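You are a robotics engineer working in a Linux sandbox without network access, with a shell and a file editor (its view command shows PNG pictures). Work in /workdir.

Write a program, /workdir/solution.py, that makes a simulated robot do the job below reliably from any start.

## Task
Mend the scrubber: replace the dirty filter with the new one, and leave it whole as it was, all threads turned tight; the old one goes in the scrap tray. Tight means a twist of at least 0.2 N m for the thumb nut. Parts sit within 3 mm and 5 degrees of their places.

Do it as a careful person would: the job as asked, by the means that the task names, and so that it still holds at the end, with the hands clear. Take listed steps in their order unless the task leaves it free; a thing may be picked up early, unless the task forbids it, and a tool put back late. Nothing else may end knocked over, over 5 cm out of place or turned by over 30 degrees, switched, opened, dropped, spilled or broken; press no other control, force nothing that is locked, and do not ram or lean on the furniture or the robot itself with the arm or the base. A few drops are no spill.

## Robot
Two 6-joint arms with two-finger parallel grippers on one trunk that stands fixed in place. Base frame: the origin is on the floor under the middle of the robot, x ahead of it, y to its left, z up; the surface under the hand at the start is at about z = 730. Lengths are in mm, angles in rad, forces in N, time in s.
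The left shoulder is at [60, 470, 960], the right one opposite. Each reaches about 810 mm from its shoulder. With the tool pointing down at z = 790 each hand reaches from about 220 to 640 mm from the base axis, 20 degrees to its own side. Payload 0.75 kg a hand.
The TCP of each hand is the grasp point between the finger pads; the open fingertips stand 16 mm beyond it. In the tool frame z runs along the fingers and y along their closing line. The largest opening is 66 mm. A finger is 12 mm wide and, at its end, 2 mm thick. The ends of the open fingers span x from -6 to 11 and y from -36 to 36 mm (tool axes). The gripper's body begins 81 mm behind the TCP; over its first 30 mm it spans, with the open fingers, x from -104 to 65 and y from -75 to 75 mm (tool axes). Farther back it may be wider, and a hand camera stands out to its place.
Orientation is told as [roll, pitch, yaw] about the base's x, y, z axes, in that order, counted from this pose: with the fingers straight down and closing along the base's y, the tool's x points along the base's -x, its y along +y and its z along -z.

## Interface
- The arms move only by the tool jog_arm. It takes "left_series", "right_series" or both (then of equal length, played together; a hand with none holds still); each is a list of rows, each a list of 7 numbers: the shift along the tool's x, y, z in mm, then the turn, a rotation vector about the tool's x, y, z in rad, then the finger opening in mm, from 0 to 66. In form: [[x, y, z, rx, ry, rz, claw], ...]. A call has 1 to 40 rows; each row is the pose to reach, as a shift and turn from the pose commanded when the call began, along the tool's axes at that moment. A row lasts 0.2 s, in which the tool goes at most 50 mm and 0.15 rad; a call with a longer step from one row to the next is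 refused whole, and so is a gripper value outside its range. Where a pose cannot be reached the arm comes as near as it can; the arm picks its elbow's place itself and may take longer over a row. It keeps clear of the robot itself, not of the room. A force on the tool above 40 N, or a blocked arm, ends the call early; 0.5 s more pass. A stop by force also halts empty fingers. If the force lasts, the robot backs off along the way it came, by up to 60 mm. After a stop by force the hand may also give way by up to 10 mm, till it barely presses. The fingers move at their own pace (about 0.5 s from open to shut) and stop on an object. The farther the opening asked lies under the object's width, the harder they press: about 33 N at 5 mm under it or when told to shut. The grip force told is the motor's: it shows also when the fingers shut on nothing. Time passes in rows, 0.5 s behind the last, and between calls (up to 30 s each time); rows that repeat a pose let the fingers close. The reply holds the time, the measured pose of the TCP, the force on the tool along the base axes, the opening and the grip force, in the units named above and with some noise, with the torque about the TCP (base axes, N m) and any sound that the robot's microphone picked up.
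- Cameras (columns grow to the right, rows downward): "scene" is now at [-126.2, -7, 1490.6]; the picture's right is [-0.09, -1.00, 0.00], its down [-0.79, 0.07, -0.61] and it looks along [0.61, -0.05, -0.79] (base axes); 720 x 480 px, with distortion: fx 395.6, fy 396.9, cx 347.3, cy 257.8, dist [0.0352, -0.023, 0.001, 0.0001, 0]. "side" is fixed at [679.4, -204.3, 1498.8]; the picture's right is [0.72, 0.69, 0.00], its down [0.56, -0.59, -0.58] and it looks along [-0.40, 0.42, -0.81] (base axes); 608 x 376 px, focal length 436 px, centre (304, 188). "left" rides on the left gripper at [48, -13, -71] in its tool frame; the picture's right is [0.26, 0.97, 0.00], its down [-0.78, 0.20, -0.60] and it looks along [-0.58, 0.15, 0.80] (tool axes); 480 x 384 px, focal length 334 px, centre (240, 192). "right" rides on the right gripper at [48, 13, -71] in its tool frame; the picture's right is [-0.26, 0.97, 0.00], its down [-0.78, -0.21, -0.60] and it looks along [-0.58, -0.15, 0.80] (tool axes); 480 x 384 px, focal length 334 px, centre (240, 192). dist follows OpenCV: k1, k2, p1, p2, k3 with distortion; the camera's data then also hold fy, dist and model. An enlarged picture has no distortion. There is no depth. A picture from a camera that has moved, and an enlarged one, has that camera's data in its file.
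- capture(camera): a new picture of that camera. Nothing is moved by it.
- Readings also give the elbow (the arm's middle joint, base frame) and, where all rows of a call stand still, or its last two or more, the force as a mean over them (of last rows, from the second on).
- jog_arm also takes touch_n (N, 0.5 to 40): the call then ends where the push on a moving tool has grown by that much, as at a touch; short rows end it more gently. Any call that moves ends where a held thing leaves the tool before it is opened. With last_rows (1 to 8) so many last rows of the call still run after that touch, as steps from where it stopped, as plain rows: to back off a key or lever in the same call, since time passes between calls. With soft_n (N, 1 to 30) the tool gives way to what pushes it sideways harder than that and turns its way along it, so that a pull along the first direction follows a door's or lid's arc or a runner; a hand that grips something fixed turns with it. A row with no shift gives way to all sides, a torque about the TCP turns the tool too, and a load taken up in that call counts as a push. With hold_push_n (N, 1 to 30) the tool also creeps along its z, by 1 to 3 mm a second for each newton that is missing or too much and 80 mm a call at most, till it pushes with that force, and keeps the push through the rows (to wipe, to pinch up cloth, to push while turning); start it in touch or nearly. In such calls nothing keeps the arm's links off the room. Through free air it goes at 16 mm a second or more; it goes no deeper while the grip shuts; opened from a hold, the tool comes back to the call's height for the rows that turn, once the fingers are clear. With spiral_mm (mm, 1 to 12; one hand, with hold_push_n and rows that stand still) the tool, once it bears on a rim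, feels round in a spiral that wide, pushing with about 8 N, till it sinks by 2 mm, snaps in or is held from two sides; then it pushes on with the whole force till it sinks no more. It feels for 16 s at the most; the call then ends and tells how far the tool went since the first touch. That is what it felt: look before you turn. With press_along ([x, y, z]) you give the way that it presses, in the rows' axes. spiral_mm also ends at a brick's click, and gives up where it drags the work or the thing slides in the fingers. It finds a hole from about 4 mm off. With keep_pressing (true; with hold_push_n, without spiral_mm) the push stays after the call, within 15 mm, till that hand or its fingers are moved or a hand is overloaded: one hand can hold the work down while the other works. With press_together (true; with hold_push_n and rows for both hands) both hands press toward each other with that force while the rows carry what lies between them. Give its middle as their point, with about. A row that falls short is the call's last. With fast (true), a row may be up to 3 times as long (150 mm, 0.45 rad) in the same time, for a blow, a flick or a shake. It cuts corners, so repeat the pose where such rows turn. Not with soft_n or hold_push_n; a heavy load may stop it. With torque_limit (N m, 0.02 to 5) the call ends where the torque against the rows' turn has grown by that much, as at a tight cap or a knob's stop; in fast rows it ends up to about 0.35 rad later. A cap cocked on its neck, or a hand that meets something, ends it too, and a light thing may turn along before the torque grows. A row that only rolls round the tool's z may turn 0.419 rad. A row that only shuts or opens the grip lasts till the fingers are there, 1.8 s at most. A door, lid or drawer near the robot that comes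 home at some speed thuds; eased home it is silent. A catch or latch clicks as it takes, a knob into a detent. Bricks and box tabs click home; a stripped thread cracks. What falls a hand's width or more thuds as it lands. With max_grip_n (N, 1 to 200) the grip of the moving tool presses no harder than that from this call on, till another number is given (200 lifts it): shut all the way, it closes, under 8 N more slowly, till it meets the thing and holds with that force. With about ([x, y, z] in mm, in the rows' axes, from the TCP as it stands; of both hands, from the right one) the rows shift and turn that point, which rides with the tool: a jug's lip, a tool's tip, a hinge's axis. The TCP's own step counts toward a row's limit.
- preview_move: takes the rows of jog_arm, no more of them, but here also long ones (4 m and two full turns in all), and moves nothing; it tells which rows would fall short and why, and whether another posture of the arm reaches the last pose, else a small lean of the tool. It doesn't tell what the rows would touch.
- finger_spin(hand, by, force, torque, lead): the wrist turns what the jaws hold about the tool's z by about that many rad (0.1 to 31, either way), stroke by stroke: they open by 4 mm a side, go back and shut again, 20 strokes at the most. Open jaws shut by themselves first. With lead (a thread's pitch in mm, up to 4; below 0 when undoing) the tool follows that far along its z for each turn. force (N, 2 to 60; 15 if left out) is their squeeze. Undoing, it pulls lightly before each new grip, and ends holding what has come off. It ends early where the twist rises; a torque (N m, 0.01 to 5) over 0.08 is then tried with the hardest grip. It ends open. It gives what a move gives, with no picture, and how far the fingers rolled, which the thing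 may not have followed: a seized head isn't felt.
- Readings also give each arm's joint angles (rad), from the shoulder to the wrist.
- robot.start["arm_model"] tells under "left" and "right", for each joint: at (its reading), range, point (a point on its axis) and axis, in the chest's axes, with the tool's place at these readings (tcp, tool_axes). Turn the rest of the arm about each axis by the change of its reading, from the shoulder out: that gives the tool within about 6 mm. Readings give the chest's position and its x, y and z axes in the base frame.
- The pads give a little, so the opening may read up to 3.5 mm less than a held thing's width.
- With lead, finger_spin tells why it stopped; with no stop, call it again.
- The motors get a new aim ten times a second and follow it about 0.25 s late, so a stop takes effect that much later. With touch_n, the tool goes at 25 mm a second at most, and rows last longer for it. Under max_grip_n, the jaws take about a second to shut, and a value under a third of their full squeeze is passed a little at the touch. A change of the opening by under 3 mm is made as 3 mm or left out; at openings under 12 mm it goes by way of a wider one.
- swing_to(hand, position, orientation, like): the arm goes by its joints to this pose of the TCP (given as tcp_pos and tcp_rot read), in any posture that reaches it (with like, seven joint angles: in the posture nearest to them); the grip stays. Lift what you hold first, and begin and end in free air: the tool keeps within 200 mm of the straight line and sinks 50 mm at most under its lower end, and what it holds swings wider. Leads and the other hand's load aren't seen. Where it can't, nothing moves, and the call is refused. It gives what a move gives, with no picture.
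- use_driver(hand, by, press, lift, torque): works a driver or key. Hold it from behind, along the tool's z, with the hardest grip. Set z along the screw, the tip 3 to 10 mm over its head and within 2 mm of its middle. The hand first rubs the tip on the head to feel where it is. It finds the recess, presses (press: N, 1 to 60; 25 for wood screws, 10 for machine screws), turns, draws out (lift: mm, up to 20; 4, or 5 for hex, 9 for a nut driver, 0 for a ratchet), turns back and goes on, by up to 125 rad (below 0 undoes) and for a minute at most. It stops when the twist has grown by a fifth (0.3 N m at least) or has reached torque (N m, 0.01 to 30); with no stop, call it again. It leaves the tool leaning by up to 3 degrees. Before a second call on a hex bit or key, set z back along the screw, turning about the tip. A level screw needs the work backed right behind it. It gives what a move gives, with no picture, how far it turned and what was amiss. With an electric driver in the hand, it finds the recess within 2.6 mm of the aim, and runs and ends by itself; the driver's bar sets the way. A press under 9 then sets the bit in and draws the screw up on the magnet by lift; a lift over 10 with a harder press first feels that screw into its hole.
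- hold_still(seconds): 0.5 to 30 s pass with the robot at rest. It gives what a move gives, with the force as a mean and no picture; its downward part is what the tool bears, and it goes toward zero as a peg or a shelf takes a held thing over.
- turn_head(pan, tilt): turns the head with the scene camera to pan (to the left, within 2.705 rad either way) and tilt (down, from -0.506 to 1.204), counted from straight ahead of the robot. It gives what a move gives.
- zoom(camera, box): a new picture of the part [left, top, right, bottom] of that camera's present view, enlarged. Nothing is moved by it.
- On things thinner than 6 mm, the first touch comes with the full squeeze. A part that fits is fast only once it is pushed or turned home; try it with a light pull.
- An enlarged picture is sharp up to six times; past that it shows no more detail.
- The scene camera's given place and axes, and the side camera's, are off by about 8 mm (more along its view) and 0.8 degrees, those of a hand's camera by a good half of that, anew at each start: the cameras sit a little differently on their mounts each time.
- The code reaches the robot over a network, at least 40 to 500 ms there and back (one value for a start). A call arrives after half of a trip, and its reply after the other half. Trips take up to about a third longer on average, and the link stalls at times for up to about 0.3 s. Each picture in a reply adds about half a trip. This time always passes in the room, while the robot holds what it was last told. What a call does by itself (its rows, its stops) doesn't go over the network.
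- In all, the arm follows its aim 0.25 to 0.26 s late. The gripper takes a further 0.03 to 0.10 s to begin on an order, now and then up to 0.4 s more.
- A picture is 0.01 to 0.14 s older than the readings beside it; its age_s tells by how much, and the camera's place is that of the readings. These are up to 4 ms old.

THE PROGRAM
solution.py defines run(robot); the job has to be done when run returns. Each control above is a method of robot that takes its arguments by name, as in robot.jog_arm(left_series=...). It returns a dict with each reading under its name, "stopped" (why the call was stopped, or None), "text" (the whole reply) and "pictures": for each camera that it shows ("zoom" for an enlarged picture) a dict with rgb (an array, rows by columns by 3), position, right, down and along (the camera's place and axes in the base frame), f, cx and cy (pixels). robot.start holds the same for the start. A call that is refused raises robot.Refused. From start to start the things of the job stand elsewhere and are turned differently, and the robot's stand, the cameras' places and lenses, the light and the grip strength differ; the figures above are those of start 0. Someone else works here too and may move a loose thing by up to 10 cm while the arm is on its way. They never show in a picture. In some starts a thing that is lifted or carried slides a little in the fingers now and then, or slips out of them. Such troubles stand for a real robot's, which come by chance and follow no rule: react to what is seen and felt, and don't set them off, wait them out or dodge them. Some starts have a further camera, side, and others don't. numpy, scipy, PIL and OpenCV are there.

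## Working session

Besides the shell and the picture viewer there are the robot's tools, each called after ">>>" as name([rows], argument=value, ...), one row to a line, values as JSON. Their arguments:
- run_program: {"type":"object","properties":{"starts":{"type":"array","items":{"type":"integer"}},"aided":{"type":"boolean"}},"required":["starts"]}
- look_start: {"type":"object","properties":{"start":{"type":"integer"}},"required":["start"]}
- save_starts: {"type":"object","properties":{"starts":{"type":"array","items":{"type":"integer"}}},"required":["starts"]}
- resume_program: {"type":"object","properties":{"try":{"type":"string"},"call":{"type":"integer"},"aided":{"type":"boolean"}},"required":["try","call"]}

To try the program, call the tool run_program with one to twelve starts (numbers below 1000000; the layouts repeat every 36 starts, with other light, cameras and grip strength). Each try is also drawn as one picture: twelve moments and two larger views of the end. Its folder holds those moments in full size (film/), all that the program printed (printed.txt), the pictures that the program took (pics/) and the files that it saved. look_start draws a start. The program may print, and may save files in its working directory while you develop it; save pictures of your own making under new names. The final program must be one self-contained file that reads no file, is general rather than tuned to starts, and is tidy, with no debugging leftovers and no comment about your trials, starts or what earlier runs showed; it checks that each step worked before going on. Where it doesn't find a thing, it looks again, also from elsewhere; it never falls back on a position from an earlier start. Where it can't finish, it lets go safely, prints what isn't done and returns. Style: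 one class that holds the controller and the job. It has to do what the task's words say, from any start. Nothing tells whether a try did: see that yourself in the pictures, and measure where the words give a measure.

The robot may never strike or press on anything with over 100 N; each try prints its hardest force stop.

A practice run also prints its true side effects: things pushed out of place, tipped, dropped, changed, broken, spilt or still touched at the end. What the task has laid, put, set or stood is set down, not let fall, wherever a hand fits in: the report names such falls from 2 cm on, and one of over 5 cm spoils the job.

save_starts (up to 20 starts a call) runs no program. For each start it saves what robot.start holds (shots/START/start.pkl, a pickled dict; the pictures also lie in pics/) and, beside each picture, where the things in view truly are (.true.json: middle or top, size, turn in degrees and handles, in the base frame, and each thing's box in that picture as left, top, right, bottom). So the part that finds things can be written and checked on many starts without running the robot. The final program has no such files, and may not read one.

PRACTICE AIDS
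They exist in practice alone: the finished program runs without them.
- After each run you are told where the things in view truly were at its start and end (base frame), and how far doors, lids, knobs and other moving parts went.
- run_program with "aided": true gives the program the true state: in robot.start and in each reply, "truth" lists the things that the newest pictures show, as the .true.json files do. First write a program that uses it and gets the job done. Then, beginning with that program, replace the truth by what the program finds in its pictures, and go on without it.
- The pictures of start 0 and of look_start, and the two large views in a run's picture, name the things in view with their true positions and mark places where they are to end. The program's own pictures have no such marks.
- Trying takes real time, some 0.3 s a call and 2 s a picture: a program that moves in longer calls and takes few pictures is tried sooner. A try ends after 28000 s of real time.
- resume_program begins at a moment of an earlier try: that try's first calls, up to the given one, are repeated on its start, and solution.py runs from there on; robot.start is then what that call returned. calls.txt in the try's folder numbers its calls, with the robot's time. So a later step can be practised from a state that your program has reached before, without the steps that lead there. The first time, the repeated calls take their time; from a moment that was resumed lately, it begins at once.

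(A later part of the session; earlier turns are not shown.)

>>> run_program(starts=[5004,5005,5006,5007,5008,5009,5010,5011,5012,5013,5014,5015], aided=false)

```text
start 5004: the program ran to its end; ended at 1119 s after 799 calls; force stops 0; side effects: none; picture: runs/035_start5004/film.png
truly, at the start (base frame, mm): filter middle [361.0, -36.0, 748.0], turned -140.0 degrees; carbon cartridge middle [380.0, 85.0, 796.0], turned -90.0 degrees; scrubber fan middle [380.0, 85.0, 815.0], turned -90.0 degrees; thumb nut middle [380.0, 121.0, 829.0], turned -90.0 degrees; thumb nut middle [380.0, 49.0, 829.0], turned -90.0 degrees; dirty filter middle [380.0, 85.0, 776.0], turned -90.0 degrees; scrap top [400.0, 250.0, 743.0], turned -90.0 degrees; air scrubber base middle [380.0, 85.0, 785.0], turned -90.0 degrees; air scrubber project board middle [445.0, 85.0, 737.0], turned -90.0 degrees; pump spray bottle middle [290.0, 367.0, 785.0], turned -90.0 degrees; round dusting brush middle [502.0, -215.0, 773.0], turned -90.0 degrees; scrubber leaflet middle [624.0, 85.0, 872.0], turned -90.0 degrees; scrap tray middle [400.0, 250.0, 751.0], turned -90.0 degrees; bed adhesive stick middle [290.0, 433.0, 773.0], turned -90.0 degrees; cleaning caddy middle [325.0, -271.0, 747.0], turned -90.0 degrees; adhesive cap middle [222.0, 365.0, 742.0], turned -90.0 degrees
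truly, at the end (base frame, mm): filter middle [381.0, 85.0, 776.0], turned -91.0 degrees; carbon cartridge middle [380.0, 85.0, 796.0], turned -91.0 degrees; scrubber fan middle [380.0, 85.0, 815.0], turned -91.0 degrees; thumb nut middle [381.0, 120.0, 829.0], turned 7.0 degrees; thumb nut middle [380.0, 48.0, 829.0], turned 6.0 degrees; dirty filter middle [397.0, 242.0, 752.0], turned 0.0 degrees; scrap top [400.0, 250.0, 743.0], turned -90.0 degrees; pump spray bottle middle [290.0, 367.0, 785.0], turned -90.0 degrees; bed adhesive stick middle [290.0, 433.0, 773.0], turned -90.0 degrees; adhesive cap middle [222.0, 365.0, 742.0], turned -90.0 degrees; spray cap middle [222.0, 425.0, 743.0], turned -90.0 degrees; cleaning caddy middle [325.0, -271.0, 747.0], turned -90.0 degrees; switch lead plug middle [276.0, -497.0, 735.0], turned 180.0 degrees; scrap tray middle [400.0, 250.0, 751.0], turned -90.0 degrees; yellow cloth middle [429.0, 465.0, 756.0], its own corners [[440.0, 469.0, 735.0], [531.0, 411.0, 772.0], [492.0, 428.0, 764.0], [356.0, 507.0, 731.0]], 22% lying open; motor lead plug middle [388.0, -457.0, 735.0], turned -90.0 degrees
The scrubber has its new filter, both nuts are tight and the dirty filter lies in the scrap tray.

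start 5005: the program ran to its end; ended at 1481 s after 963 calls; force stops 0; side effects: none; picture: runs/035_start5005/film.png
truly, at the start (base frame, mm): filter middle [461.0, -3.0, 748.0], turned 141.0 degrees; carbon cartridge middle [430.0, 135.0, 796.0], turned -90.0 degrees; scrubber fan middle [430.0, 135.0, 815.0], turned -90.0 degrees; thumb nut middle [430.0, 171.0, 829.0], turned -90.0 degrees; thumb nut middle [430.0, 99.0, 829.0], turned -90.0 degrees; dirty filter middle [430.0, 135.0, 776.0], turned -90.0 degrees; scrap top [450.0, 300.0, 743.0], turned -90.0 degrees; air scrubber base middle [430.0, 135.0, 785.0], turned -90.0 degrees; pump spray bottle middle [340.0, 417.0, 785.0], turned -90.0 degrees; scrap tray middle [450.0, 300.0, 751.0], turned -90.0 degrees; adhesive cap middle [272.0, 415.0, 742.0], turned -90.0 degrees; air scrubber project board middle [495.0, 135.0, 737.0], turned -90.0 degrees; cleaning caddy middle [375.0, -221.0, 747.0], turned -90.0 degrees; bed adhesive stick middle [340.0, 483.0, 773.0], turned -90.0 degrees; round dusting brush middle [552.0, -165.0, 773.0], turned -90.0 degrees; spray cap middle [272.0, 475.0, 743.0], turned -90.0 degrees
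truly, at the end (base frame, mm): filter middle [431.0, 135.0, 776.0], turned -90.0 degrees; carbon cartridge middle [430.0, 134.0, 796.0], turned -91.0 degrees; scrubber fan middle [430.0, 134.0, 815.0], turned -91.0 degrees; thumb nut middle [431.0, 170.0, 829.0], turned 46.0 degrees; thumb nut middle [430.0, 98.0, 829.0], turned 8.0 degrees; dirty filter middle [448.0, 296.0, 752.0], turned 1.0 degrees; scrap top [451.0, 299.0, 743.0], turned -90.0 degrees; pump spray bottle middle [340.0, 417.0, 785.0], turned -90.0 degrees; adhesive cap middle [272.0, 415.0, 742.0], turned -90.0 degrees; bed adhesive stick middle [340.0, 483.0, 773.0], turned -90.0 degrees; spray cap middle [272.0, 475.0, 743.0], turned -90.0 degrees; switch lead plug middle [326.0, -447.0, 735.0], turned -180.0 degrees; fan lead plug middle [238.0, -439.0, 735.0], turned -180.0 degrees; motor lead plug middle [282.0, -463.0, 735.0], turned -180.0 degrees; scrap tray middle [451.0, 299.0, 751.0], turned -90.0 degrees; motor lead plug middle [438.0, -407.0, 735.0], turned -90.0 degrees
Trying again: the left nut is no longer where it was.
Trying again: the right nut slipped out of the hand.
The scrubber has its new filter, both nuts are tight and the dirty filter lies in the scrap tray.

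start 5006: the program ran to its end; ended at 1176 s after 814 calls; force stops 0; side effects: none; picture: runs/035_start5006/film.png
truly, at the start (base frame, mm): filter middle [316.0, -25.0, 748.0], turned -160.0 degrees; carbon cartridge middle [380.0, 85.0, 796.0], turned -90.0 degrees; scrubber fan middle [380.0, 85.0, 815.0], turned -90.0 degrees; thumb nut middle [380.0, 121.0, 829.0], turned -90.0 degrees; thumb nut middle [380.0, 49.0, 829.0], turned -90.0 degrees; dirty filter middle [380.0, 85.0, 776.0], turned -90.0 degrees; scrap top [400.0, 250.0, 743.0], turned -90.0 degrees; pump spray bottle middle [290.0, 367.0, 785.0], turned -90.0 degrees; air scrubber base middle [380.0, 85.0, 785.0], turned -90.0 degrees; scrap tray middle [400.0, 250.0, 751.0], turned -90.0 degrees; round dusting brush middle [502.0, -215.0, 773.0], turned -90.0 degrees; bed adhesive stick middle [290.0, 433.0, 773.0], turned -90.0 degrees; air scrubber project board middle [445.0, 85.0, 737.0], turned -90.0 degrees; adhesive cap middle [222.0, 365.0, 742.0], turned -90.0 degrees; cleaning caddy middle [325.0, -271.0, 747.0], turned -90.0 degrees; spray cap middle [222.0, 425.0, 743.0], turned -90.0 degrees
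truly, at the end (base frame, mm): filter middle [379.0, 86.0, 776.0], turned 89.0 degrees; carbon cartridge middle [379.0, 85.0, 796.0], turned -91.0 degrees; scrubber fan middle [379.0, 85.0, 815.0], turned -91.0 degrees; thumb nut middle [380.0, 121.0, 829.0], turned 41.0 degrees; thumb nut middle [379.0, 49.0, 829.0], turned 0.0 degrees; dirty filter middle [395.0, 254.0, 752.0], turned 0.0 degrees; scrap top [400.0, 251.0, 743.0], turned -91.0 degrees; pump spray bottle middle [290.0, 367.0, 785.0], turned -90.0 degrees; bed adhesive stick middle [290.0, 433.0, 773.0], turned -90.0 degrees; adhesive cap middle [222.0, 365.0, 742.0], turned -90.0 degrees; spray cap middle [222.0, 425.0, 743.0], turned -90.0 degrees; cleaning caddy middle [325.0, -271.0, 747.0], turned -90.0 degrees; motor lead plug middle [388.0, -457.0, 735.0], turned -90.0 degrees; switch lead plug middle [276.0, -497.0, 735.0], turned 180.0 degrees; yellow cloth middle [429.0, 465.0, 756.0], its own corners [[440.0, 469.0, 735.0], [531.0, 411.0, 772.0], [492.0, 428.0, 764.0], [356.0, 507.0, 731.0]], 22% lying open; scrap tray middle [400.0, 251.0, 751.0], turned -91.0 degrees
Trying again: the fan slipped out of the hand.
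Trying again: the left nut is no longer where it was.
The scrubber has its new filter, both nuts are tight and the dirty filter lies in the scrap tray.

start 5007: the program ran to its end; ended at 1192 s after 780 calls; force stops 0; side effects: none; picture: runs/035_start5007/film.png
truly, at the start (base frame, mm): filter middle [490.0, -89.0, 748.0], turned 74.0 degrees; carbon cartridge middle [430.0, 35.0, 796.0], turned -90.0 degrees; scrubber fan middle [430.0, 35.0, 815.0], turned -90.0 degrees; thumb nut middle [430.0, 71.0, 829.0], turned -90.0 degrees; thumb nut middle [430.0, -1.0, 829.0], turned -90.0 degrees; dirty filter middle [430.0, 35.0, 776.0], turned -90.0 degrees; scrap top [450.0, 200.0, 743.0], turned -90.0 degrees; pump spray bottle middle [340.0, 317.0, 785.0], turned -90.0 degrees; scrap tray middle [450.0, 200.0, 751.0], turned -90.0 degrees; bed adhesive stick middle [340.0, 383.0, 773.0], turned -90.0 degrees; adhesive cap middle [272.0, 315.0, 742.0], turned -90.0 degrees; air scrubber base middle [430.0, 35.0, 785.0], turned -90.0 degrees; spray cap middle [272.0, 375.0, 743.0], turned -90.0 degrees; air scrubber project board middle [495.0, 35.0, 737.0], turned -90.0 degrees; yellow cloth middle [479.0, 415.0, 756.0], its own corners [[490.0, 419.0, 735.0], [581.0, 361.0, 772.0], [542.0, 378.0, 764.0], [406.0, 457.0, 731.0]], 22% lying open; rag tray middle [510.0, 387.0, 747.0], turned -90.0 degrees
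truly, at the end (base frame, mm): filter middle [431.0, 36.0, 776.0], turned -91.0 degrees; carbon cartridge middle [431.0, 36.0, 796.0], turned -90.0 degrees; scrubber fan middle [430.0, 36.0, 815.0], turned -90.0 degrees; thumb nut middle [430.0, 71.0, 829.0], turned 52.0 degrees; thumb nut middle [430.0, -1.0, 829.0], turned -5.0 degrees; dirty filter middle [448.0, 201.0, 752.0], turned 0.0 degrees; scrap top [450.0, 200.0, 743.0], turned -90.0 degrees; pump spray bottle middle [340.0, 317.0, 785.0], turned -90.0 degrees; bed adhesive stick middle [340.0, 383.0, 773.0], turned -90.0 degrees; spray cap middle [272.0, 375.0, 743.0], turned -90.0 degrees; adhesive cap middle [272.0, 315.0, 742.0], turned -90.0 degrees; cleaning caddy middle [375.0, -321.0, 747.0], turned -90.0 degrees; yellow cloth middle [479.0, 415.0, 756.0], its own corners [[490.0, 419.0, 735.0], [581.0, 361.0, 772.0], [542.0, 378.0, 764.0], [406.0, 457.0, 731.0]], 22% lying open; switch lead plug middle [326.0, -547.0, 735.0], turned 180.0 degrees; fan lead plug middle [238.0, -539.0, 735.0], turned 180.0 degrees; motor lead plug middle [438.0, -507.0, 735.0], turned -90.0 degrees
Trying again: the left hand was stopped.
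Trying again: the cartridge is no longer where it was.
The scrubber has its new filter, both nuts are tight and the dirty filter lies in the scrap tray.

start 5008: the program ran to its end; ended at 1035 s after 769 calls; force stops 0; side effects: none; picture: runs/035_start5008/film.png
truly, at the start (base frame, mm): filter middle [334.0, -81.0, 748.0], turned -158.0 degrees; carbon cartridge middle [430.0, 35.0, 796.0], turned -90.0 degrees; scrubber fan middle [430.0, 35.0, 815.0], turned -90.0 degrees; thumb nut middle [430.0, 71.0, 829.0], turned -90.0 degrees; thumb nut middle [430.0, -1.0, 829.0], turned -90.0 degrees; dirty filter middle [430.0, 35.0, 776.0], turned -90.0 degrees; scrap top [450.0, 200.0, 743.0], turned -90.0 degrees; pump spray bottle middle [340.0, 317.0, 785.0], turned -90.0 degrees; scrap tray middle [450.0, 200.0, 751.0], turned -90.0 degrees; bed adhesive stick middle [340.0, 383.0, 773.0], turned -90.0 degrees; adhesive cap middle [272.0, 315.0, 742.0], turned -90.0 degrees; spray cap middle [272.0, 375.0, 743.0], turned -90.0 degrees; air scrubber base middle [430.0, 35.0, 785.0], turned -90.0 degrees; yellow cloth middle [479.0, 415.0, 756.0], its own corners [[490.0, 419.0, 735.0], [581.0, 361.0, 772.0], [542.0, 378.0, 764.0], [406.0, 457.0, 731.0]], 22% lying open; rag tray middle [510.0, 387.0, 747.0], turned -90.0 degrees; air scrubber project board middle [495.0, 35.0, 737.0], turned -90.0 degrees
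truly, at the end (base frame, mm): filter middle [429.0, 36.0, 776.0], turned 89.0 degrees; carbon cartridge middle [430.0, 35.0, 796.0], turned -91.0 degrees; scrubber fan middle [430.0, 35.0, 815.0], turned -91.0 degrees; thumb nut middle [430.0, 71.0, 829.0], turned 51.0 degrees; thumb nut middle [430.0, -1.0, 829.0], turned 6.0 degrees; dirty filter middle [448.0, 201.0, 752.0], turned 1.0 degrees; scrap top [450.0, 200.0, 743.0], turned -90.0 degrees; pump spray bottle middle [340.0, 317.0, 785.0], turned -90.0 degrees; bed adhesive stick middle [340.0, 383.0, 773.0], turned -90.0 degrees; spray cap middle [272.0, 375.0, 743.0], turned -90.0 degrees; adhesive cap middle [272.0, 315.0, 742.0], turned -90.0 degrees; cleaning caddy middle [375.0, -321.0, 747.0], turned -90.0 degrees; yellow cloth middle [479.0, 415.0, 756.0], its own corners [[490.0, 419.0, 735.0], [581.0, 361.0, 772.0], [542.0, 378.0, 764.0], [406.0, 457.0, 731.0]], 22% lying open; fan lead plug middle [238.0, -539.0, 735.0], turned 180.0 degrees; switch lead plug middle [326.0, -547.0, 735.0], turned 180.0 degrees; motor lead plug middle [282.0, -563.0, 735.0], turned 180.0 degrees
The scrubber has its new filter, both nuts are tight and the dirty filter lies in the scrap tray.

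start 5009: the program ran to its end; ended at 1269 s after 858 calls; force stops 0; side effects: none; picture: runs/035_start5009/film.png
truly, at the start (base frame, mm): filter middle [348.0, -98.0, 748.0], turned 135.0 degrees; carbon cartridge middle [430.0, 35.0, 796.0], turned -90.0 degrees; scrubber fan middle [430.0, 35.0, 815.0], turned -90.0 degrees; thumb nut middle [430.0, 71.0, 829.0], turned -90.0 degrees; thumb nut middle [430.0, -1.0, 829.0], turned -90.0 degrees; dirty filter middle [430.0, 35.0, 776.0], turned -90.0 degrees; scrap top [450.0, 200.0, 743.0], turned -90.0 degrees; pump spray bottle middle [340.0, 317.0, 785.0], turned -90.0 degrees; air scrubber base middle [430.0, 35.0, 785.0], turned -90.0 degrees; scrap tray middle [450.0, 200.0, 751.0], turned -90.0 degrees; bed adhesive stick middle [340.0, 383.0, 773.0], turned -90.0 degrees; adhesive cap middle [272.0, 315.0, 742.0], turned -90.0 degrees; cleaning caddy middle [375.0, -321.0, 747.0], turned -90.0 degrees; air scrubber project board middle [495.0, 35.0, 737.0], turned -90.0 degrees; round dusting brush middle [552.0, -265.0, 773.0], turned -90.0 degrees; spray cap middle [272.0, 375.0, 743.0], turned -90.0 degrees
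truly, at the end (base frame, mm): filter middle [431.0, 35.0, 776.0], turned -91.0 degrees; carbon cartridge middle [431.0, 35.0, 796.0], turned -91.0 degrees; scrubber fan middle [431.0, 35.0, 815.0], turned -91.0 degrees; thumb nut middle [431.0, 71.0, 829.0], turned 51.0 degrees; thumb nut middle [430.0, -1.0, 829.0], turned 44.0 degrees; dirty filter middle [451.0, 201.0, 752.0], turned 1.0 degrees; scrap top [450.0, 200.0, 743.0], turned -90.0 degrees; pump spray bottle middle [340.0, 317.0, 785.0], turned -90.0 degrees; bed adhesive stick middle [340.0, 383.0, 773.0], turned -90.0 degrees; spray cap middle [272.0, 375.0, 743.0], turned -90.0 degrees; adhesive cap middle [272.0, 315.0, 742.0], turned -90.0 degrees; cleaning caddy middle [375.0, -321.0, 747.0], turned -90.0 degrees; yellow cloth middle [479.0, 415.0, 756.0], its own corners [[490.0, 419.0, 735.0], [581.0, 361.0, 772.0], [542.0, 378.0, 764.0], [406.0, 457.0, 731.0]], 22% lying open; fan lead plug middle [238.0, -539.0, 735.0], turned 180.0 degrees; switch lead plug middle [326.0, -547.0, 735.0], turned 180.0 degrees; motor lead plug middle [282.0, -563.0, 735.0], turned 180.0 degrees
The scrubber has its new filter, both nuts are tight and the dirty filter lies in the scrap tray.

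start 5010: the program ran to its end; ended at 1448 s after 927 calls; force stops 0; side effects: none; picture: runs/035_start5010/film.png
truly, at the start (base frame, mm): filter middle [337.0, -69.0, 748.0], turned 106.0 degrees; carbon cartridge middle [430.0, 35.0, 796.0], turned -90.0 degrees; scrubber fan middle [430.0, 35.0, 815.0], turned -90.0 degrees; thumb nut middle [430.0, 71.0, 829.0], turned -90.0 degrees; thumb nut middle [430.0, -1.0, 829.0], turned -90.0 degrees; dirty filter middle [430.0, 35.0, 776.0], turned -90.0 degrees; scrap top [450.0, 200.0, 743.0], turned -90.0 degrees; air scrubber base middle [430.0, 35.0, 785.0], turned -90.0 degrees; pump spray bottle middle [340.0, 317.0, 785.0], turned -90.0 degrees; scrap tray middle [450.0, 200.0, 751.0], turned -90.0 degrees; air scrubber project board middle [495.0, 35.0, 737.0], turned -90.0 degrees; cleaning caddy middle [375.0, -321.0, 747.0], turned -90.0 degrees; round dusting brush middle [552.0, -265.0, 773.0], turned -90.0 degrees; adhesive cap middle [272.0, 315.0, 742.0], turned -90.0 degrees; bed adhesive stick middle [340.0, 383.0, 773.0], turned -90.0 degrees; spray cap middle [272.0, 375.0, 743.0], turned -90.0 degrees
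truly, at the end (base frame, mm): filter middle [429.0, 34.0, 776.0], turned 89.0 degrees; carbon cartridge middle [431.0, 34.0, 796.0], turned -91.0 degrees; scrubber fan middle [430.0, 35.0, 815.0], turned -91.0 degrees; thumb nut middle [430.0, 71.0, 829.0], turned 52.0 degrees; thumb nut middle [430.0, -1.0, 829.0], turned -4.0 degrees; dirty filter middle [449.0, 196.0, 752.0], turned -1.0 degrees; scrap top [450.0, 200.0, 743.0], turned -90.0 degrees; pump spray bottle middle [340.0, 317.0, 785.0], turned -90.0 degrees; bed adhesive stick middle [340.0, 383.0, 773.0], turned -90.0 degrees; spray cap middle [272.0, 375.0, 743.0], turned -90.0 degrees; adhesive cap middle [272.0, 315.0, 742.0], turned -90.0 degrees; cleaning caddy middle [375.0, -321.0, 747.0], turned -90.0 degrees; yellow cloth middle [479.0, 415.0, 756.0], its own corners [[490.0, 419.0, 735.0], [581.0, 361.0, 772.0], [542.0, 378.0, 764.0], [405.0, 457.0, 731.0]], 22% lying open; fan lead plug middle [238.0, -539.0, 735.0], turned -180.0 degrees; switch lead plug middle [326.0, -547.0, 735.0], turned -180.0 degrees; scrap tray middle [450.0, 200.0, 751.0], turned -90.0 degrees
Trying again: the scrubber has shifted.
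Trying again: the right nut has slid in the fingers.
Trying again: the scrubber has shifted.
The scrubber has its new filter, both nuts are tight and the dirty filter lies in the scrap tray.

start 5011: the program ran to its end; ended at 1503 s after 1057 calls; force stops 0; side effects: none; picture: runs/035_start5011/film.png
truly, at the start (base frame, mm): filter middle [530.0, -10.0, 748.0], turned 97.0 degrees; carbon cartridge middle [430.0, 35.0, 796.0], turned -90.0 degrees; scrubber fan middle [430.0, 35.0, 815.0], turned -90.0 degrees; thumb nut middle [430.0, 71.0, 829.0], turned -90.0 degrees; thumb nut middle [430.0, -1.0, 829.0], turned -90.0 degrees; dirty filter middle [430.0, 35.0, 776.0], turned -90.0 degrees; scrap top [450.0, 200.0, 743.0], turned -90.0 degrees; pump spray bottle middle [340.0, 317.0, 785.0], turned -90.0 degrees; scrap tray middle [450.0, 200.0, 751.0], turned -90.0 degrees; air scrubber base middle [430.0, 35.0, 785.0], turned -90.0 degrees; bed adhesive stick middle [340.0, 383.0, 773.0], turned -90.0 degrees; cleaning caddy middle [375.0, -321.0, 747.0], turned -90.0 degrees; adhesive cap middle [272.0, 315.0, 742.0], turned -90.0 degrees; round dusting brush middle [552.0, -265.0, 773.0], turned -90.0 degrees; spray cap middle [272.0, 375.0, 743.0], turned -90.0 degrees; air scrubber project board middle [495.0, 35.0, 737.0], turned -90.0 degrees
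truly, at the end (base frame, mm): filter middle [430.0, 35.0, 776.0], turned 90.0 degrees; carbon cartridge middle [430.0, 35.0, 796.0], turned -90.0 degrees; scrubber fan middle [430.0, 35.0, 815.0], turned -90.0 degrees; thumb nut middle [430.0, 71.0, 829.0], turned 73.0 degrees; thumb nut middle [430.0, -1.0, 829.0], turned -5.0 degrees; dirty filter middle [449.0, 198.0, 752.0], turned 2.0 degrees; scrap top [450.0, 200.0, 743.0], turned -90.0 degrees; pump spray bottle middle [340.0, 317.0, 785.0], turned -90.0 degrees; bed adhesive stick middle [340.0, 383.0, 773.0], turned -90.0 degrees; spray cap middle [272.0, 375.0, 743.0], turned -90.0 degrees; adhesive cap middle [272.0, 315.0, 742.0], turned -90.0 degrees; cleaning caddy middle [375.0, -321.0, 747.0], turned -90.0 degrees; yellow cloth middle [479.0, 415.0, 756.0], its own corners [[490.0, 419.0, 735.0], [581.0, 361.0, 772.0], [542.0, 378.0, 764.0], [406.0, 457.0, 731.0]], 22% lying open; switch lead plug middle [326.0, -547.0, 735.0], turned 180.0 degrees; fan lead plug middle [238.0, -539.0, 735.0], turned 180.0 degrees; motor lead plug middle [438.0, -507.0, 735.0], turned -90.0 degrees
Trying again: the scrubber has shifted.
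Trying again: the left hand was stopped.
The scrubber has its new filter, both nuts are tight and the dirty filter lies in the scrap tray.

start 5012: the program ran to its end; ended at 1156 s after 785 calls; force stops 0; side effects: none; picture: runs/035_start5012/film.png
truly, at the start (base frame, mm): filter middle [471.0, -112.0, 748.0], turned 108.0 degrees; carbon cartridge middle [380.0, 35.0, 796.0], turned -90.0 degrees; scrubber fan middle [380.0, 35.0, 815.0], turned -90.0 degrees; thumb nut middle [380.0, 71.0, 829.0], turned -90.0 degrees; thumb nut middle [380.0, -1.0, 829.0], turned -90.0 degrees; dirty filter middle [380.0, 35.0, 776.0], turned -90.0 degrees; scrap top [400.0, 200.0, 743.0], turned -90.0 degrees; air scrubber base middle [380.0, 35.0, 785.0], turned -90.0 degrees; pump spray bottle middle [290.0, 317.0, 785.0], turned -90.0 degrees; scrap tray middle [400.0, 200.0, 751.0], turned -90.0 degrees; adhesive cap middle [222.0, 315.0, 742.0], turned -90.0 degrees; air scrubber project board middle [445.0, 35.0, 737.0], turned -90.0 degrees; bed adhesive stick middle [290.0, 383.0, 773.0], turned -90.0 degrees; spray cap middle [222.0, 375.0, 743.0], turned -90.0 degrees; round dusting brush middle [502.0, -265.0, 773.0], turned -90.0 degrees; cleaning caddy middle [325.0, -321.0, 747.0], turned -90.0 degrees
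truly, at the end (base frame, mm): filter middle [379.0, 34.0, 776.0], turned -91.0 degrees; carbon cartridge middle [379.0, 34.0, 796.0], turned -91.0 degrees; scrubber fan middle [379.0, 35.0, 815.0], turned -91.0 degrees; thumb nut middle [380.0, 71.0, 829.0], turned 8.0 degrees; thumb nut middle [380.0, -1.0, 829.0], turned 7.0 degrees; dirty filter middle [397.0, 202.0, 752.0], turned 0.0 degrees; scrap top [400.0, 200.0, 743.0], turned -90.0 degrees; pump spray bottle middle [290.0, 317.0, 785.0], turned -90.0 degrees; bed adhesive stick middle [290.0, 383.0, 773.0], turned -90.0 degrees; spray cap middle [222.0, 375.0, 743.0], turned -90.0 degrees; cleaning caddy middle [325.0, -321.0, 747.0], turned -90.0 degrees; adhesive cap middle [222.0, 315.0, 742.0], turned -90.0 degrees; yellow cloth middle [429.0, 415.0, 756.0], its own corners [[440.0, 419.0, 735.0], [531.0, 361.0, 772.0], [492.0, 378.0, 764.0], [356.0, 457.0, 731.0]], 22% lying open; rag tray middle [460.0, 387.0, 747.0], turned -90.0 degrees; motor lead plug middle [388.0, -507.0, 735.0], turned -90.0 degrees; round dusting brush middle [502.0, -265.0, 773.0], turned -90.0 degrees
The scrubber has its new filter, both nuts are tight and the dirty filter lies in the scrap tray.

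start 5013: the program ran to its end; ended at 1196 s after 821 calls; force stops 0; side effects: none; picture: runs/035_start5013/film.png
truly, at the start (base frame, mm): filter middle [429.0, -98.0, 748.0], turned -95.0 degrees; carbon cartridge middle [480.0, 85.0, 796.0], turned -90.0 degrees; scrubber fan middle [480.0, 85.0, 815.0], turned -90.0 degrees; thumb nut middle [480.0, 121.0, 829.0], turned -90.0 degrees; thumb nut middle [480.0, 49.0, 829.0], turned -90.0 degrees; dirty filter middle [480.0, 85.0, 776.0], turned -90.0 degrees; scrap top [500.0, 250.0, 743.0], turned -90.0 degrees; pump spray bottle middle [390.0, 367.0, 785.0], turned -90.0 degrees; air scrubber base middle [480.0, 85.0, 785.0], turned -90.0 degrees; adhesive cap middle [322.0, 365.0, 742.0], turned -90.0 degrees; cleaning caddy middle [425.0, -271.0, 747.0], turned -90.0 degrees; bed adhesive stick middle [390.0, 433.0, 773.0], turned -90.0 degrees; scrap tray middle [500.0, 250.0, 751.0], turned -90.0 degrees; spray cap middle [322.0, 425.0, 743.0], turned -90.0 degrees; round dusting brush middle [602.0, -215.0, 773.0], turned -90.0 degrees; air scrubber project board middle [545.0, 85.0, 737.0], turned -90.0 degrees
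truly, at the end (base frame, mm): filter middle [480.0, 85.0, 776.0], turned 89.0 degrees; carbon cartridge middle [480.0, 85.0, 796.0], turned -91.0 degrees; scrubber fan middle [479.0, 86.0, 815.0], turned -91.0 degrees; thumb nut middle [480.0, 121.0, 829.0], turned 54.0 degrees; thumb nut middle [480.0, 49.0, 829.0], turned 0.0 degrees; dirty filter middle [499.0, 249.0, 752.0], turned 0.0 degrees; scrap top [500.0, 250.0, 743.0], turned -90.0 degrees; pump spray bottle middle [390.0, 367.0, 785.0], turned -90.0 degrees; adhesive cap middle [322.0, 365.0, 742.0], turned -90.0 degrees; bed adhesive stick middle [390.0, 433.0, 773.0], turned -90.0 degrees; spray cap middle [322.0, 425.0, 743.0], turned -90.0 degrees; fan lead plug middle [288.0, -489.0, 735.0], turned 180.0 degrees; motor lead plug middle [332.0, -513.0, 735.0], turned 180.0 degrees; switch lead plug middle [376.0, -497.0, 735.0], turned 180.0 degrees; cleaning caddy middle [425.0, -271.0, 747.0], turned -90.0 degrees; scrap tray middle [500.0, 250.0, 751.0], turned -90.0 degrees
Trying again: the cartridge is no longer where it was.
The scrubber has its new filter, both nuts are tight and the dirty filter lies in the scrap tray.

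start 5014: the program ran to its end; ended at 1424 s after 878 calls; force stops 0; side effects: none; picture: runs/035_start5014/film.png
truly, at the start (base frame, mm): filter middle [491.0, -92.0, 748.0], turned -132.0 degrees; carbon cartridge middle [430.0, 35.0, 796.0], turned -90.0 degrees; scrubber fan middle [430.0, 35.0, 815.0], turned -90.0 degrees; thumb nut middle [430.0, 71.0, 829.0], turned -90.0 degrees; thumb nut middle [430.0, -1.0, 829.0], turned -90.0 degrees; dirty filter middle [430.0, 35.0, 776.0], turned -90.0 degrees; scrap top [450.0, 200.0, 743.0], turned -90.0 degrees; scrap tray middle [450.0, 200.0, 751.0], turned -90.0 degrees; pump spray bottle middle [340.0, 317.0, 785.0], turned -90.0 degrees; air scrubber base middle [430.0, 35.0, 785.0], turned -90.0 degrees; adhesive cap middle [272.0, 315.0, 742.0], turned -90.0 degrees; bed adhesive stick middle [340.0, 383.0, 773.0], turned -90.0 degrees; air scrubber project board middle [495.0, 35.0, 737.0], turned -90.0 degrees; cleaning caddy middle [375.0, -321.0, 747.0], turned -90.0 degrees; spray cap middle [272.0, 375.0, 743.0], turned -90.0 degrees; round dusting brush middle [552.0, -265.0, 773.0], turned -90.0 degrees
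truly, at the end (base frame, mm): filter middle [431.0, 35.0, 776.0], turned 90.0 degrees; carbon cartridge middle [430.0, 35.0, 796.0], turned -91.0 degrees; scrubber fan middle [431.0, 35.0, 815.0], turned -90.0 degrees; thumb nut middle [431.0, 70.0, 829.0], turned 50.0 degrees; thumb nut middle [430.0, -2.0, 829.0], turned 1.0 degrees; dirty filter middle [452.0, 199.0, 752.0], turned 0.0 degrees; scrap top [450.0, 200.0, 743.0], turned -90.0 degrees; pump spray bottle middle [340.0, 317.0, 785.0], turned -90.0 degrees; bed adhesive stick middle [340.0, 383.0, 773.0], turned -90.0 degrees; spray cap middle [272.0, 375.0, 743.0], turned -90.0 degrees; adhesive cap middle [272.0, 315.0, 742.0], turned -90.0 degrees; cleaning caddy middle [375.0, -321.0, 747.0], turned -90.0 degrees; yellow cloth middle [479.0, 415.0, 756.0], its own corners [[490.0, 419.0, 735.0], [581.0, 361.0, 772.0], [542.0, 378.0, 764.0], [405.0, 457.0, 731.0]], 22% lying open; fan lead plug middle [238.0, -539.0, 735.0], turned -180.0 degrees; switch lead plug middle [326.0, -547.0, 735.0], turned -180.0 degrees; motor lead plug middle [282.0, -563.0, 735.0], turned -180.0 degrees
The scrubber has its new filter, both nuts are tight and the dirty filter lies in the scrap tray.

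start 5015: the program ran to its end; ended at 1190 s after 839 calls; force stops 0; side effects: none; picture: runs/035_start5015/film.png
truly, at the start (base frame, mm): filter middle [380.0, -63.0, 748.0], turned -105.0 degrees; carbon cartridge middle [430.0, 85.0, 796.0], turned -90.0 degrees; scrubber fan middle [430.0, 85.0, 815.0], turned -90.0 degrees; thumb nut middle [430.0, 121.0, 829.0], turned -90.0 degrees; thumb nut middle [430.0, 49.0, 829.0], turned -90.0 degrees; dirty filter middle [430.0, 85.0, 776.0], turned -90.0 degrees; scrap top [450.0, 250.0, 743.0], turned -90.0 degrees; pump spray bottle middle [340.0, 367.0, 785.0], turned -90.0 degrees; scrap tray middle [450.0, 250.0, 751.0], turned -90.0 degrees; bed adhesive stick middle [340.0, 433.0, 773.0], turned -90.0 degrees; yellow cloth middle [478.0, 465.0, 756.0], its own corners [[490.0, 469.0, 735.0], [581.0, 411.0, 772.0], [542.0, 428.0, 764.0], [405.0, 507.0, 731.0]], 22% lying open; air scrubber base middle [430.0, 85.0, 785.0], turned -90.0 degrees; rag tray middle [510.0, 437.0, 747.0], turned -90.0 degrees; adhesive cap middle [272.0, 365.0, 742.0], turned -90.0 degrees; spray cap middle [272.0, 425.0, 743.0], turned -90.0 degrees; air scrubber project board middle [495.0, 85.0, 737.0], turned -90.0 degrees
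truly, at the end (base frame, mm): filter middle [429.0, 85.0, 776.0], turned 89.0 degrees; carbon cartridge middle [429.0, 84.0, 796.0], turned -91.0 degrees; scrubber fan middle [429.0, 85.0, 815.0], turned -91.0 degrees; thumb nut middle [430.0, 121.0, 829.0], turned 52.0 degrees; thumb nut middle [430.0, 49.0, 829.0], turned 7.0 degrees; dirty filter middle [447.0, 248.0, 752.0], turned 0.0 degrees; scrap top [450.0, 250.0, 743.0], turned -90.0 degrees; pump spray bottle middle [340.0, 367.0, 785.0], turned -90.0 degrees; bed adhesive stick middle [340.0, 433.0, 773.0], turned -90.0 degrees; adhesive cap middle [272.0, 365.0, 742.0], turned -90.0 degrees; spray cap middle [272.0, 425.0, 743.0], turned -90.0 degrees; cleaning caddy middle [375.0, -271.0, 747.0], turned -90.0 degrees; switch lead plug middle [326.0, -497.0, 735.0], turned -180.0 degrees; fan lead plug middle [238.0, -489.0, 735.0], turned -180.0 degrees; motor lead plug middle [282.0, -513.0, 735.0], turned -180.0 degrees; motor lead plug middle [438.0, -457.0, 735.0], turned -90.0 degrees
Trying again: the fan slipped out of the hand.
Trying again: the cartridge slipped out of the hand.
The scrubber has its new filter, both nuts are tight and the dirty filter lies in the scrap tray.
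```

```bash
cd /workdir/runs; ls 035_start5004; head -c 1500 035_start5004/calls.txt; echo; tail -n 40 035_start5004/calls.txt | cut -c1-260; for d in 035_*; do echo $d $(wc -l < $d/printed.txt) $(grep -c . $d/calls.txt); done
```

```text
calls.txt
film
film.png
pics
printed.txt
solution.py
1 2.2 s jog_arm
2 6.2 s jog_arm
3 7.7 s turn_head
4 7.8 s capture
5 8.0 s zoom
6 13.2 s jog_arm
7 13.3 s capture
8 17.4 s jog_arm
9 17.5 s capture
10 21.6 s jog_arm
11 21.8 s capture
12 26.5 s jog_arm
13 30.9 s jog_arm
14 31.0 s capture
15 34.2 s jog_arm
16 34.3 s capture
17 39.5 s jog_arm
18 39.6 s zoom
19 40.7 s zoom
20 48.3 s jog_arm
21 48.4 s capture
22 49.9 s jog_arm
23 51.1 s jog_arm
24 51.3 s capture
25 51.9 s capture
26 53.2 s jog_arm
27 54.4 s jog_arm
28 55.6 s jog_arm
29 56.6 s jog_arm
30 57.9 s jog_arm
31 59.1 s jog_arm
32 60.3 s jog_arm
33 61.5 s jog_arm
34 62.3 s jog_arm
35 63.5 s jog_arm
36 64.3 s jog_arm
37 65.5 s jog_arm
38 66.3 s jog_arm
39 67.4 s jog_arm
40 68.6 s jog_arm
41 70.0 s jog_arm
42 70.1 s capture
43 71.4 s jog_arm
44 72.6 s jog_arm
45 73.4 s jog_arm
46 74.4 s jog_arm
47 75.3 s jog_arm
48 78.8 s jog_arm
49 79.6 s jog_arm
50 80.6 s jog_arm
51 81.9 s jog_arm
52 83.1 s jog_arm
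53 86.5 s jog_arm
54 86.6 s capture
55 87.9 s jog_arm
56 89.2 s jog_arm
57 90.4 s jog_arm
58 91.6 s jog_arm
59 92.8 s jog_arm
60 93.7 s jog_arm
61 94.7 s jog_arm
62 95.5 s jog_arm
63 99.0 s jog_arm
64 99.9 s jog_arm
65 100.9 s jog_arm
66 102.1 s jog_arm
67 105.7 s jog_arm
68 105.8 s capture
69 107.2 s jog_arm
70 108.4 s jog_arm
71 109.2 s jog_arm
72 110.7 s jog_arm
73 111.5 s jog_arm
74 114.9 s jog_arm
75 115.9 s jog_arm
76 117.0 s jog_arm
77 118.2 s jog_arm
78 121.8 s jog_arm
79 121.9 s capture
80 123.2 s jog_arm
81 124.4 s jog_arm
82 125.2 s jog_arm
83 126.2 s jog_arm
84 127.1
760 1069.8 s jog_arm
761 1070.8 s jog_arm
762 1071.6 s jog_arm
763 1072.9 s jog_arm
764 1074.1 s jog_arm
765 1075.3 s jog_arm
766 1076.5 s jog_arm
767 1077.8 s jog_arm
768 1079.0 s jog_arm
769 1080.2 s jog_arm
770 1081.0 s jog_arm
771 1081.8 s jog_arm
772 1083.0 s jog_arm
773 1084.1 s jog_arm
774 1084.2 s capture
775 1085.4 s jog_arm
776 1086.7 s jog_arm
777 1087.5 s jog_arm
778 1088.5 s jog_arm
779 1089.3 s jog_arm
780 1090.5 s jog_arm
781 1091.8 s jog_arm
782 1093.0 s jog_arm
783 1094.2 s jog_arm
784 1095.4 s jog_arm
785 1096.7 s jog_arm
786 1097.9 s jog_arm
787 1098.8 s jog_arm
788 1099.8 s jog_arm
789 1101.0 s jog_arm
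790 1102.0 s jog_arm
791 1102.1 s capture
792 1104.4 s jog_arm
793 1110.2 s jog_arm
794 1110.3 s capture
795 1111.6 s jog_arm
796 1111.7 s capture
797 1114.5 s jog_arm
798 1114.6 s capture
799 1118.7 s jog_arm
035_start5004 1 799
035_start5005 3 963
035_start5006 3 814
035_start5007 3 780
035_start5008 1 769
035_start5009 1 858
035_start5010 4 927
035_start5011 3 1057
035_start5012 1 785
035_start5013 2 821
035_start5014 1 878
035_start5015 3 839
```

View /workdir/runs/035_start5005/film.png

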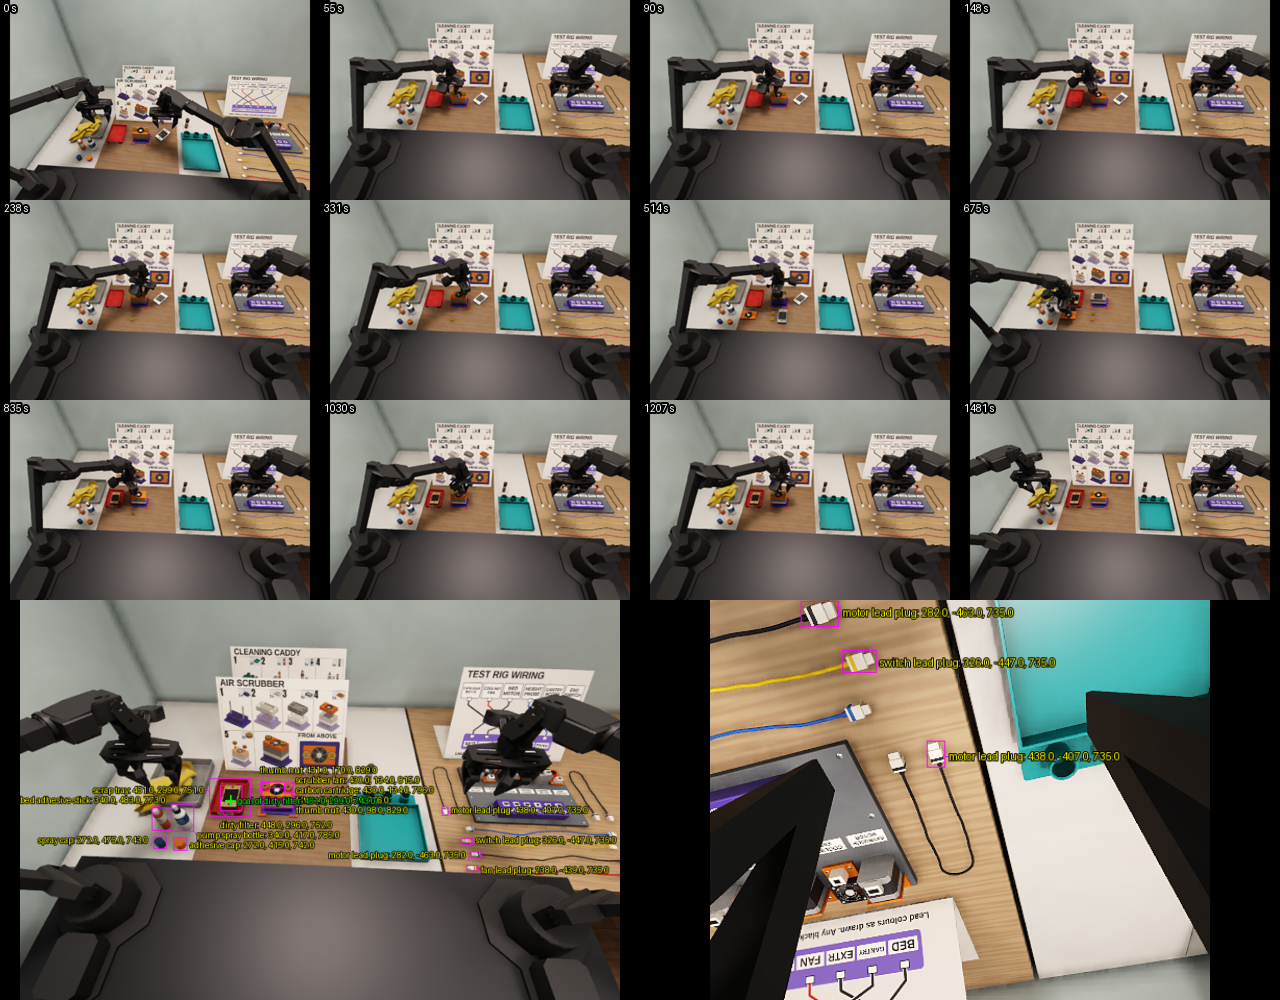

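```bash
cd /workdir/runs; for d in 032_* 033_*; do echo "== $d"; awk '/===== 9/{f=1} f' $d/trace.txt | grep -E "=====|wrench|TRUE.*nut" | sed -E 's/^[0-9]+ t[0-9]+ +//' | awk '/=====/{if(t)print "   last:",t; printf "%s\n",$0; t=""; next} /wrench/{printf "  %s [%s]\n",$2,t; next} {match($0,/nut .*/); t=substr($0,RSTART)}' | head -24; done 2>/dev/null | cut -c1-110 | head -150
```

```text
== 032_start154
===== 9 tighten the left nut
  0.330 [nut 431,70,829,117,0]
  0.303 [nut 431,70,829,115,0]
   last: nut 431,70,829,115,0
===== 10 tighten the right nut
  0.050 [nut 427,-1,831,-36,2]
  0.220 [nut 431,-2,829,124,0]
  0.290 [nut 430,-2,829,115,0]
  0.243 [nut 430,-2,829,111,0]
  0.290 [nut 430,-2,829,109,0]
   last: nut 430,-2,829,109,0
===== 11 check the work
== 032_start155
===== 9 tighten the left nut
  0.283 [nut 431,121,829,119,0]
  0.293 [nut 431,121,829,115,0]
   last: nut 431,121,829,115,0
===== 10 tighten the right nut
  0.230 [nut 430,49,829,121,0]
  0.287 [nut 430,49,829,114,0]
  0.320 [nut 430,49,829,112,0]
   last: nut 430,49,829,112,0
===== 11 check the work
== 032_start156
===== 9 tighten the left nut
  0.223 [nut 430,71,829,123,0]
  0.340 [nut 430,71,829,116,0]
  0.087 [nut 430,71,829,116,0]
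  0.073 [nut 430,71,829,114,0]
  0.323 [nut 430,71,829,112,0]
   last: nut 430,71,829,112,0
===== 10 tighten the right nut
  0.233 [nut 428,-1,830,121,1]
  0.300 [nut 430,-1,829,115,0]
  0.327 [nut 430,-1,829,111,0]
   last: nut 430,-1,829,111,0
===== 11 check the work
== 032_start157
== 032_start158
===== 9 tighten the left nut
  0.227 [nut 431,71,829,120,0]
  0.317 [nut 431,71,829,114,0]
  0.297 [nut 431,71,829,112,0]
   last: nut 431,71,829,112,0
===== 10 tighten the right nut
  0.327 [nut 430,-1,829,160,0]
  0.267 [nut 430,-1,829,156,0]
   last: nut 430,-1,829,156,0
===== 11 check the work
== 032_start159
===== 9 tighten the left nut
  0.287 [nut 431,70,829,120,0]
  0.313 [nut 431,71,829,116,0]
   last: nut 431,71,829,116,0
===== 10 tighten the right nut
  0.227 [nut 430,-2,829,121,0]
  0.297 [nut 430,-2,829,111,0]
  0.280 [nut 430,-1,829,109,0]
   last: nut 430,-1,829,109,0
===== 11 check the work
== 032_start160
===== 9 tighten the left nut
  0.273 [nut 481,121,829,115,0]
  0.313 [nut 481,121,829,111,0]
   last: nut 481,121,829,111,0
===== 10 tighten the right nut
   last: nut 480,49,874,97,3
===== 10 tighten the right nut
   last: nut 481,51,859,-173,4
===== 10 tighten the right nut
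  0.237 [nut 480,49,829,-104,0]
  0.277 [nut 480,48,829,-110,0]
  0.270 [nut 480,49,829,-114,0]
   last: nut 480,49,829,-114,0
===== 11 check the work
== 032_start161
===== 9 tighten the left nut
  0.293 [nut 431,121,829,122,0]
  0.310 [nut 431,121,829,116,0]
   last: nut 431,121,829,116,0
===== 10 tighten the right nut
  0.350 [nut 430,49,829,117,0]
  0.333 [nut 430,49,829,113,0]
   last: nut 430,49,829,113,0
===== 11 check the work
== 032_start162
===== 9 tighten the left nut
  0.250 [nut 379,71,829,165,0]
  0.337 [nut 380,71,829,158,0]
   last: nut 380,71,829,158,0
===== 10 tighten the right nut
  0.263 [nut 379,-1,829,168,0]
  0.297 [nut 379,-1,829,160,0]
   last: nut 379,-1,829,160,0
===== 11 check the work
== 032_start163
===== 9 tighten the left nut
  0.227 [nut 431,71,829,169,0]
  0.317 [nut 431,71,829,161,0]
  0.310 [nut 431,71,829,157,0]
   last: nut 431,71,829,157,0
===== 10 tighten the right nut
  0.200 [nut 430,-1,829,120,0]
  0.310 [nut 430,-2,829,111,0]
  0.273 [nut 430,-2,829,109,0]
   last: nut 430,-2,829,109,0
===== 11 check the work
== 032_start164
===== 9 tighten the left nut
  0.247 [nut 430,71,829,125,0]
  0.300 [nut 430,71,829,117,0]
   last: nut 430,71,829,117,0
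===== 10 tighten the right nut
  0.250 [nut 430,-2,829,166,0]
  0.290 [nut 430,-2,829,158,0]
   last: nut 430,-2,829,158,0
===== 11 check the work
== 032_start165
===== 9 tighten the left nut
  0.257 [nut 430,71,829,119,0]
  0.317 [nut 430,71,829,115,0]
   last: nut 430,71,829,113,0
===== 10 tighten the right nut
  0.237 [nut 429,-1,829,120,0]
  0.310 [nut 430,-1,829,116,0]
  0.290 [nut 430,-2,829,112,0]
   last: nut 430,-2,829,112,0
===== 11 check the work
== 033_start157
===== 9 tighten the left nut
  0.240 [nut 430,121,829,121,0]
  0.297 [nut 430,121,829,115,0]
  0.287 [nut 430,121,829,113,0]
   last: nut 430,121,829,111,0
===== 10 tighten the right nut
  0.320 [nut 429,49,829,72,0]
  0.290 [nut 430,49,829,68,0]
   last: nut 430,49,829,68,0
===== 11 check the work
== 033_start166
===== 9 tighten the left nut
  0.250 [nut 430,71,829,122,0]
  0.307 [nut 430,71,829,117,0]
   last: nut 430,71,829,115,0
===== 10 tighten the right nut
  0.257 [nut 430,-1,829,69,0]
  0.287 [nut 430,-1,829,65,0]
   last: nut 430,-1,829,65,0
===== 11 check the work
```

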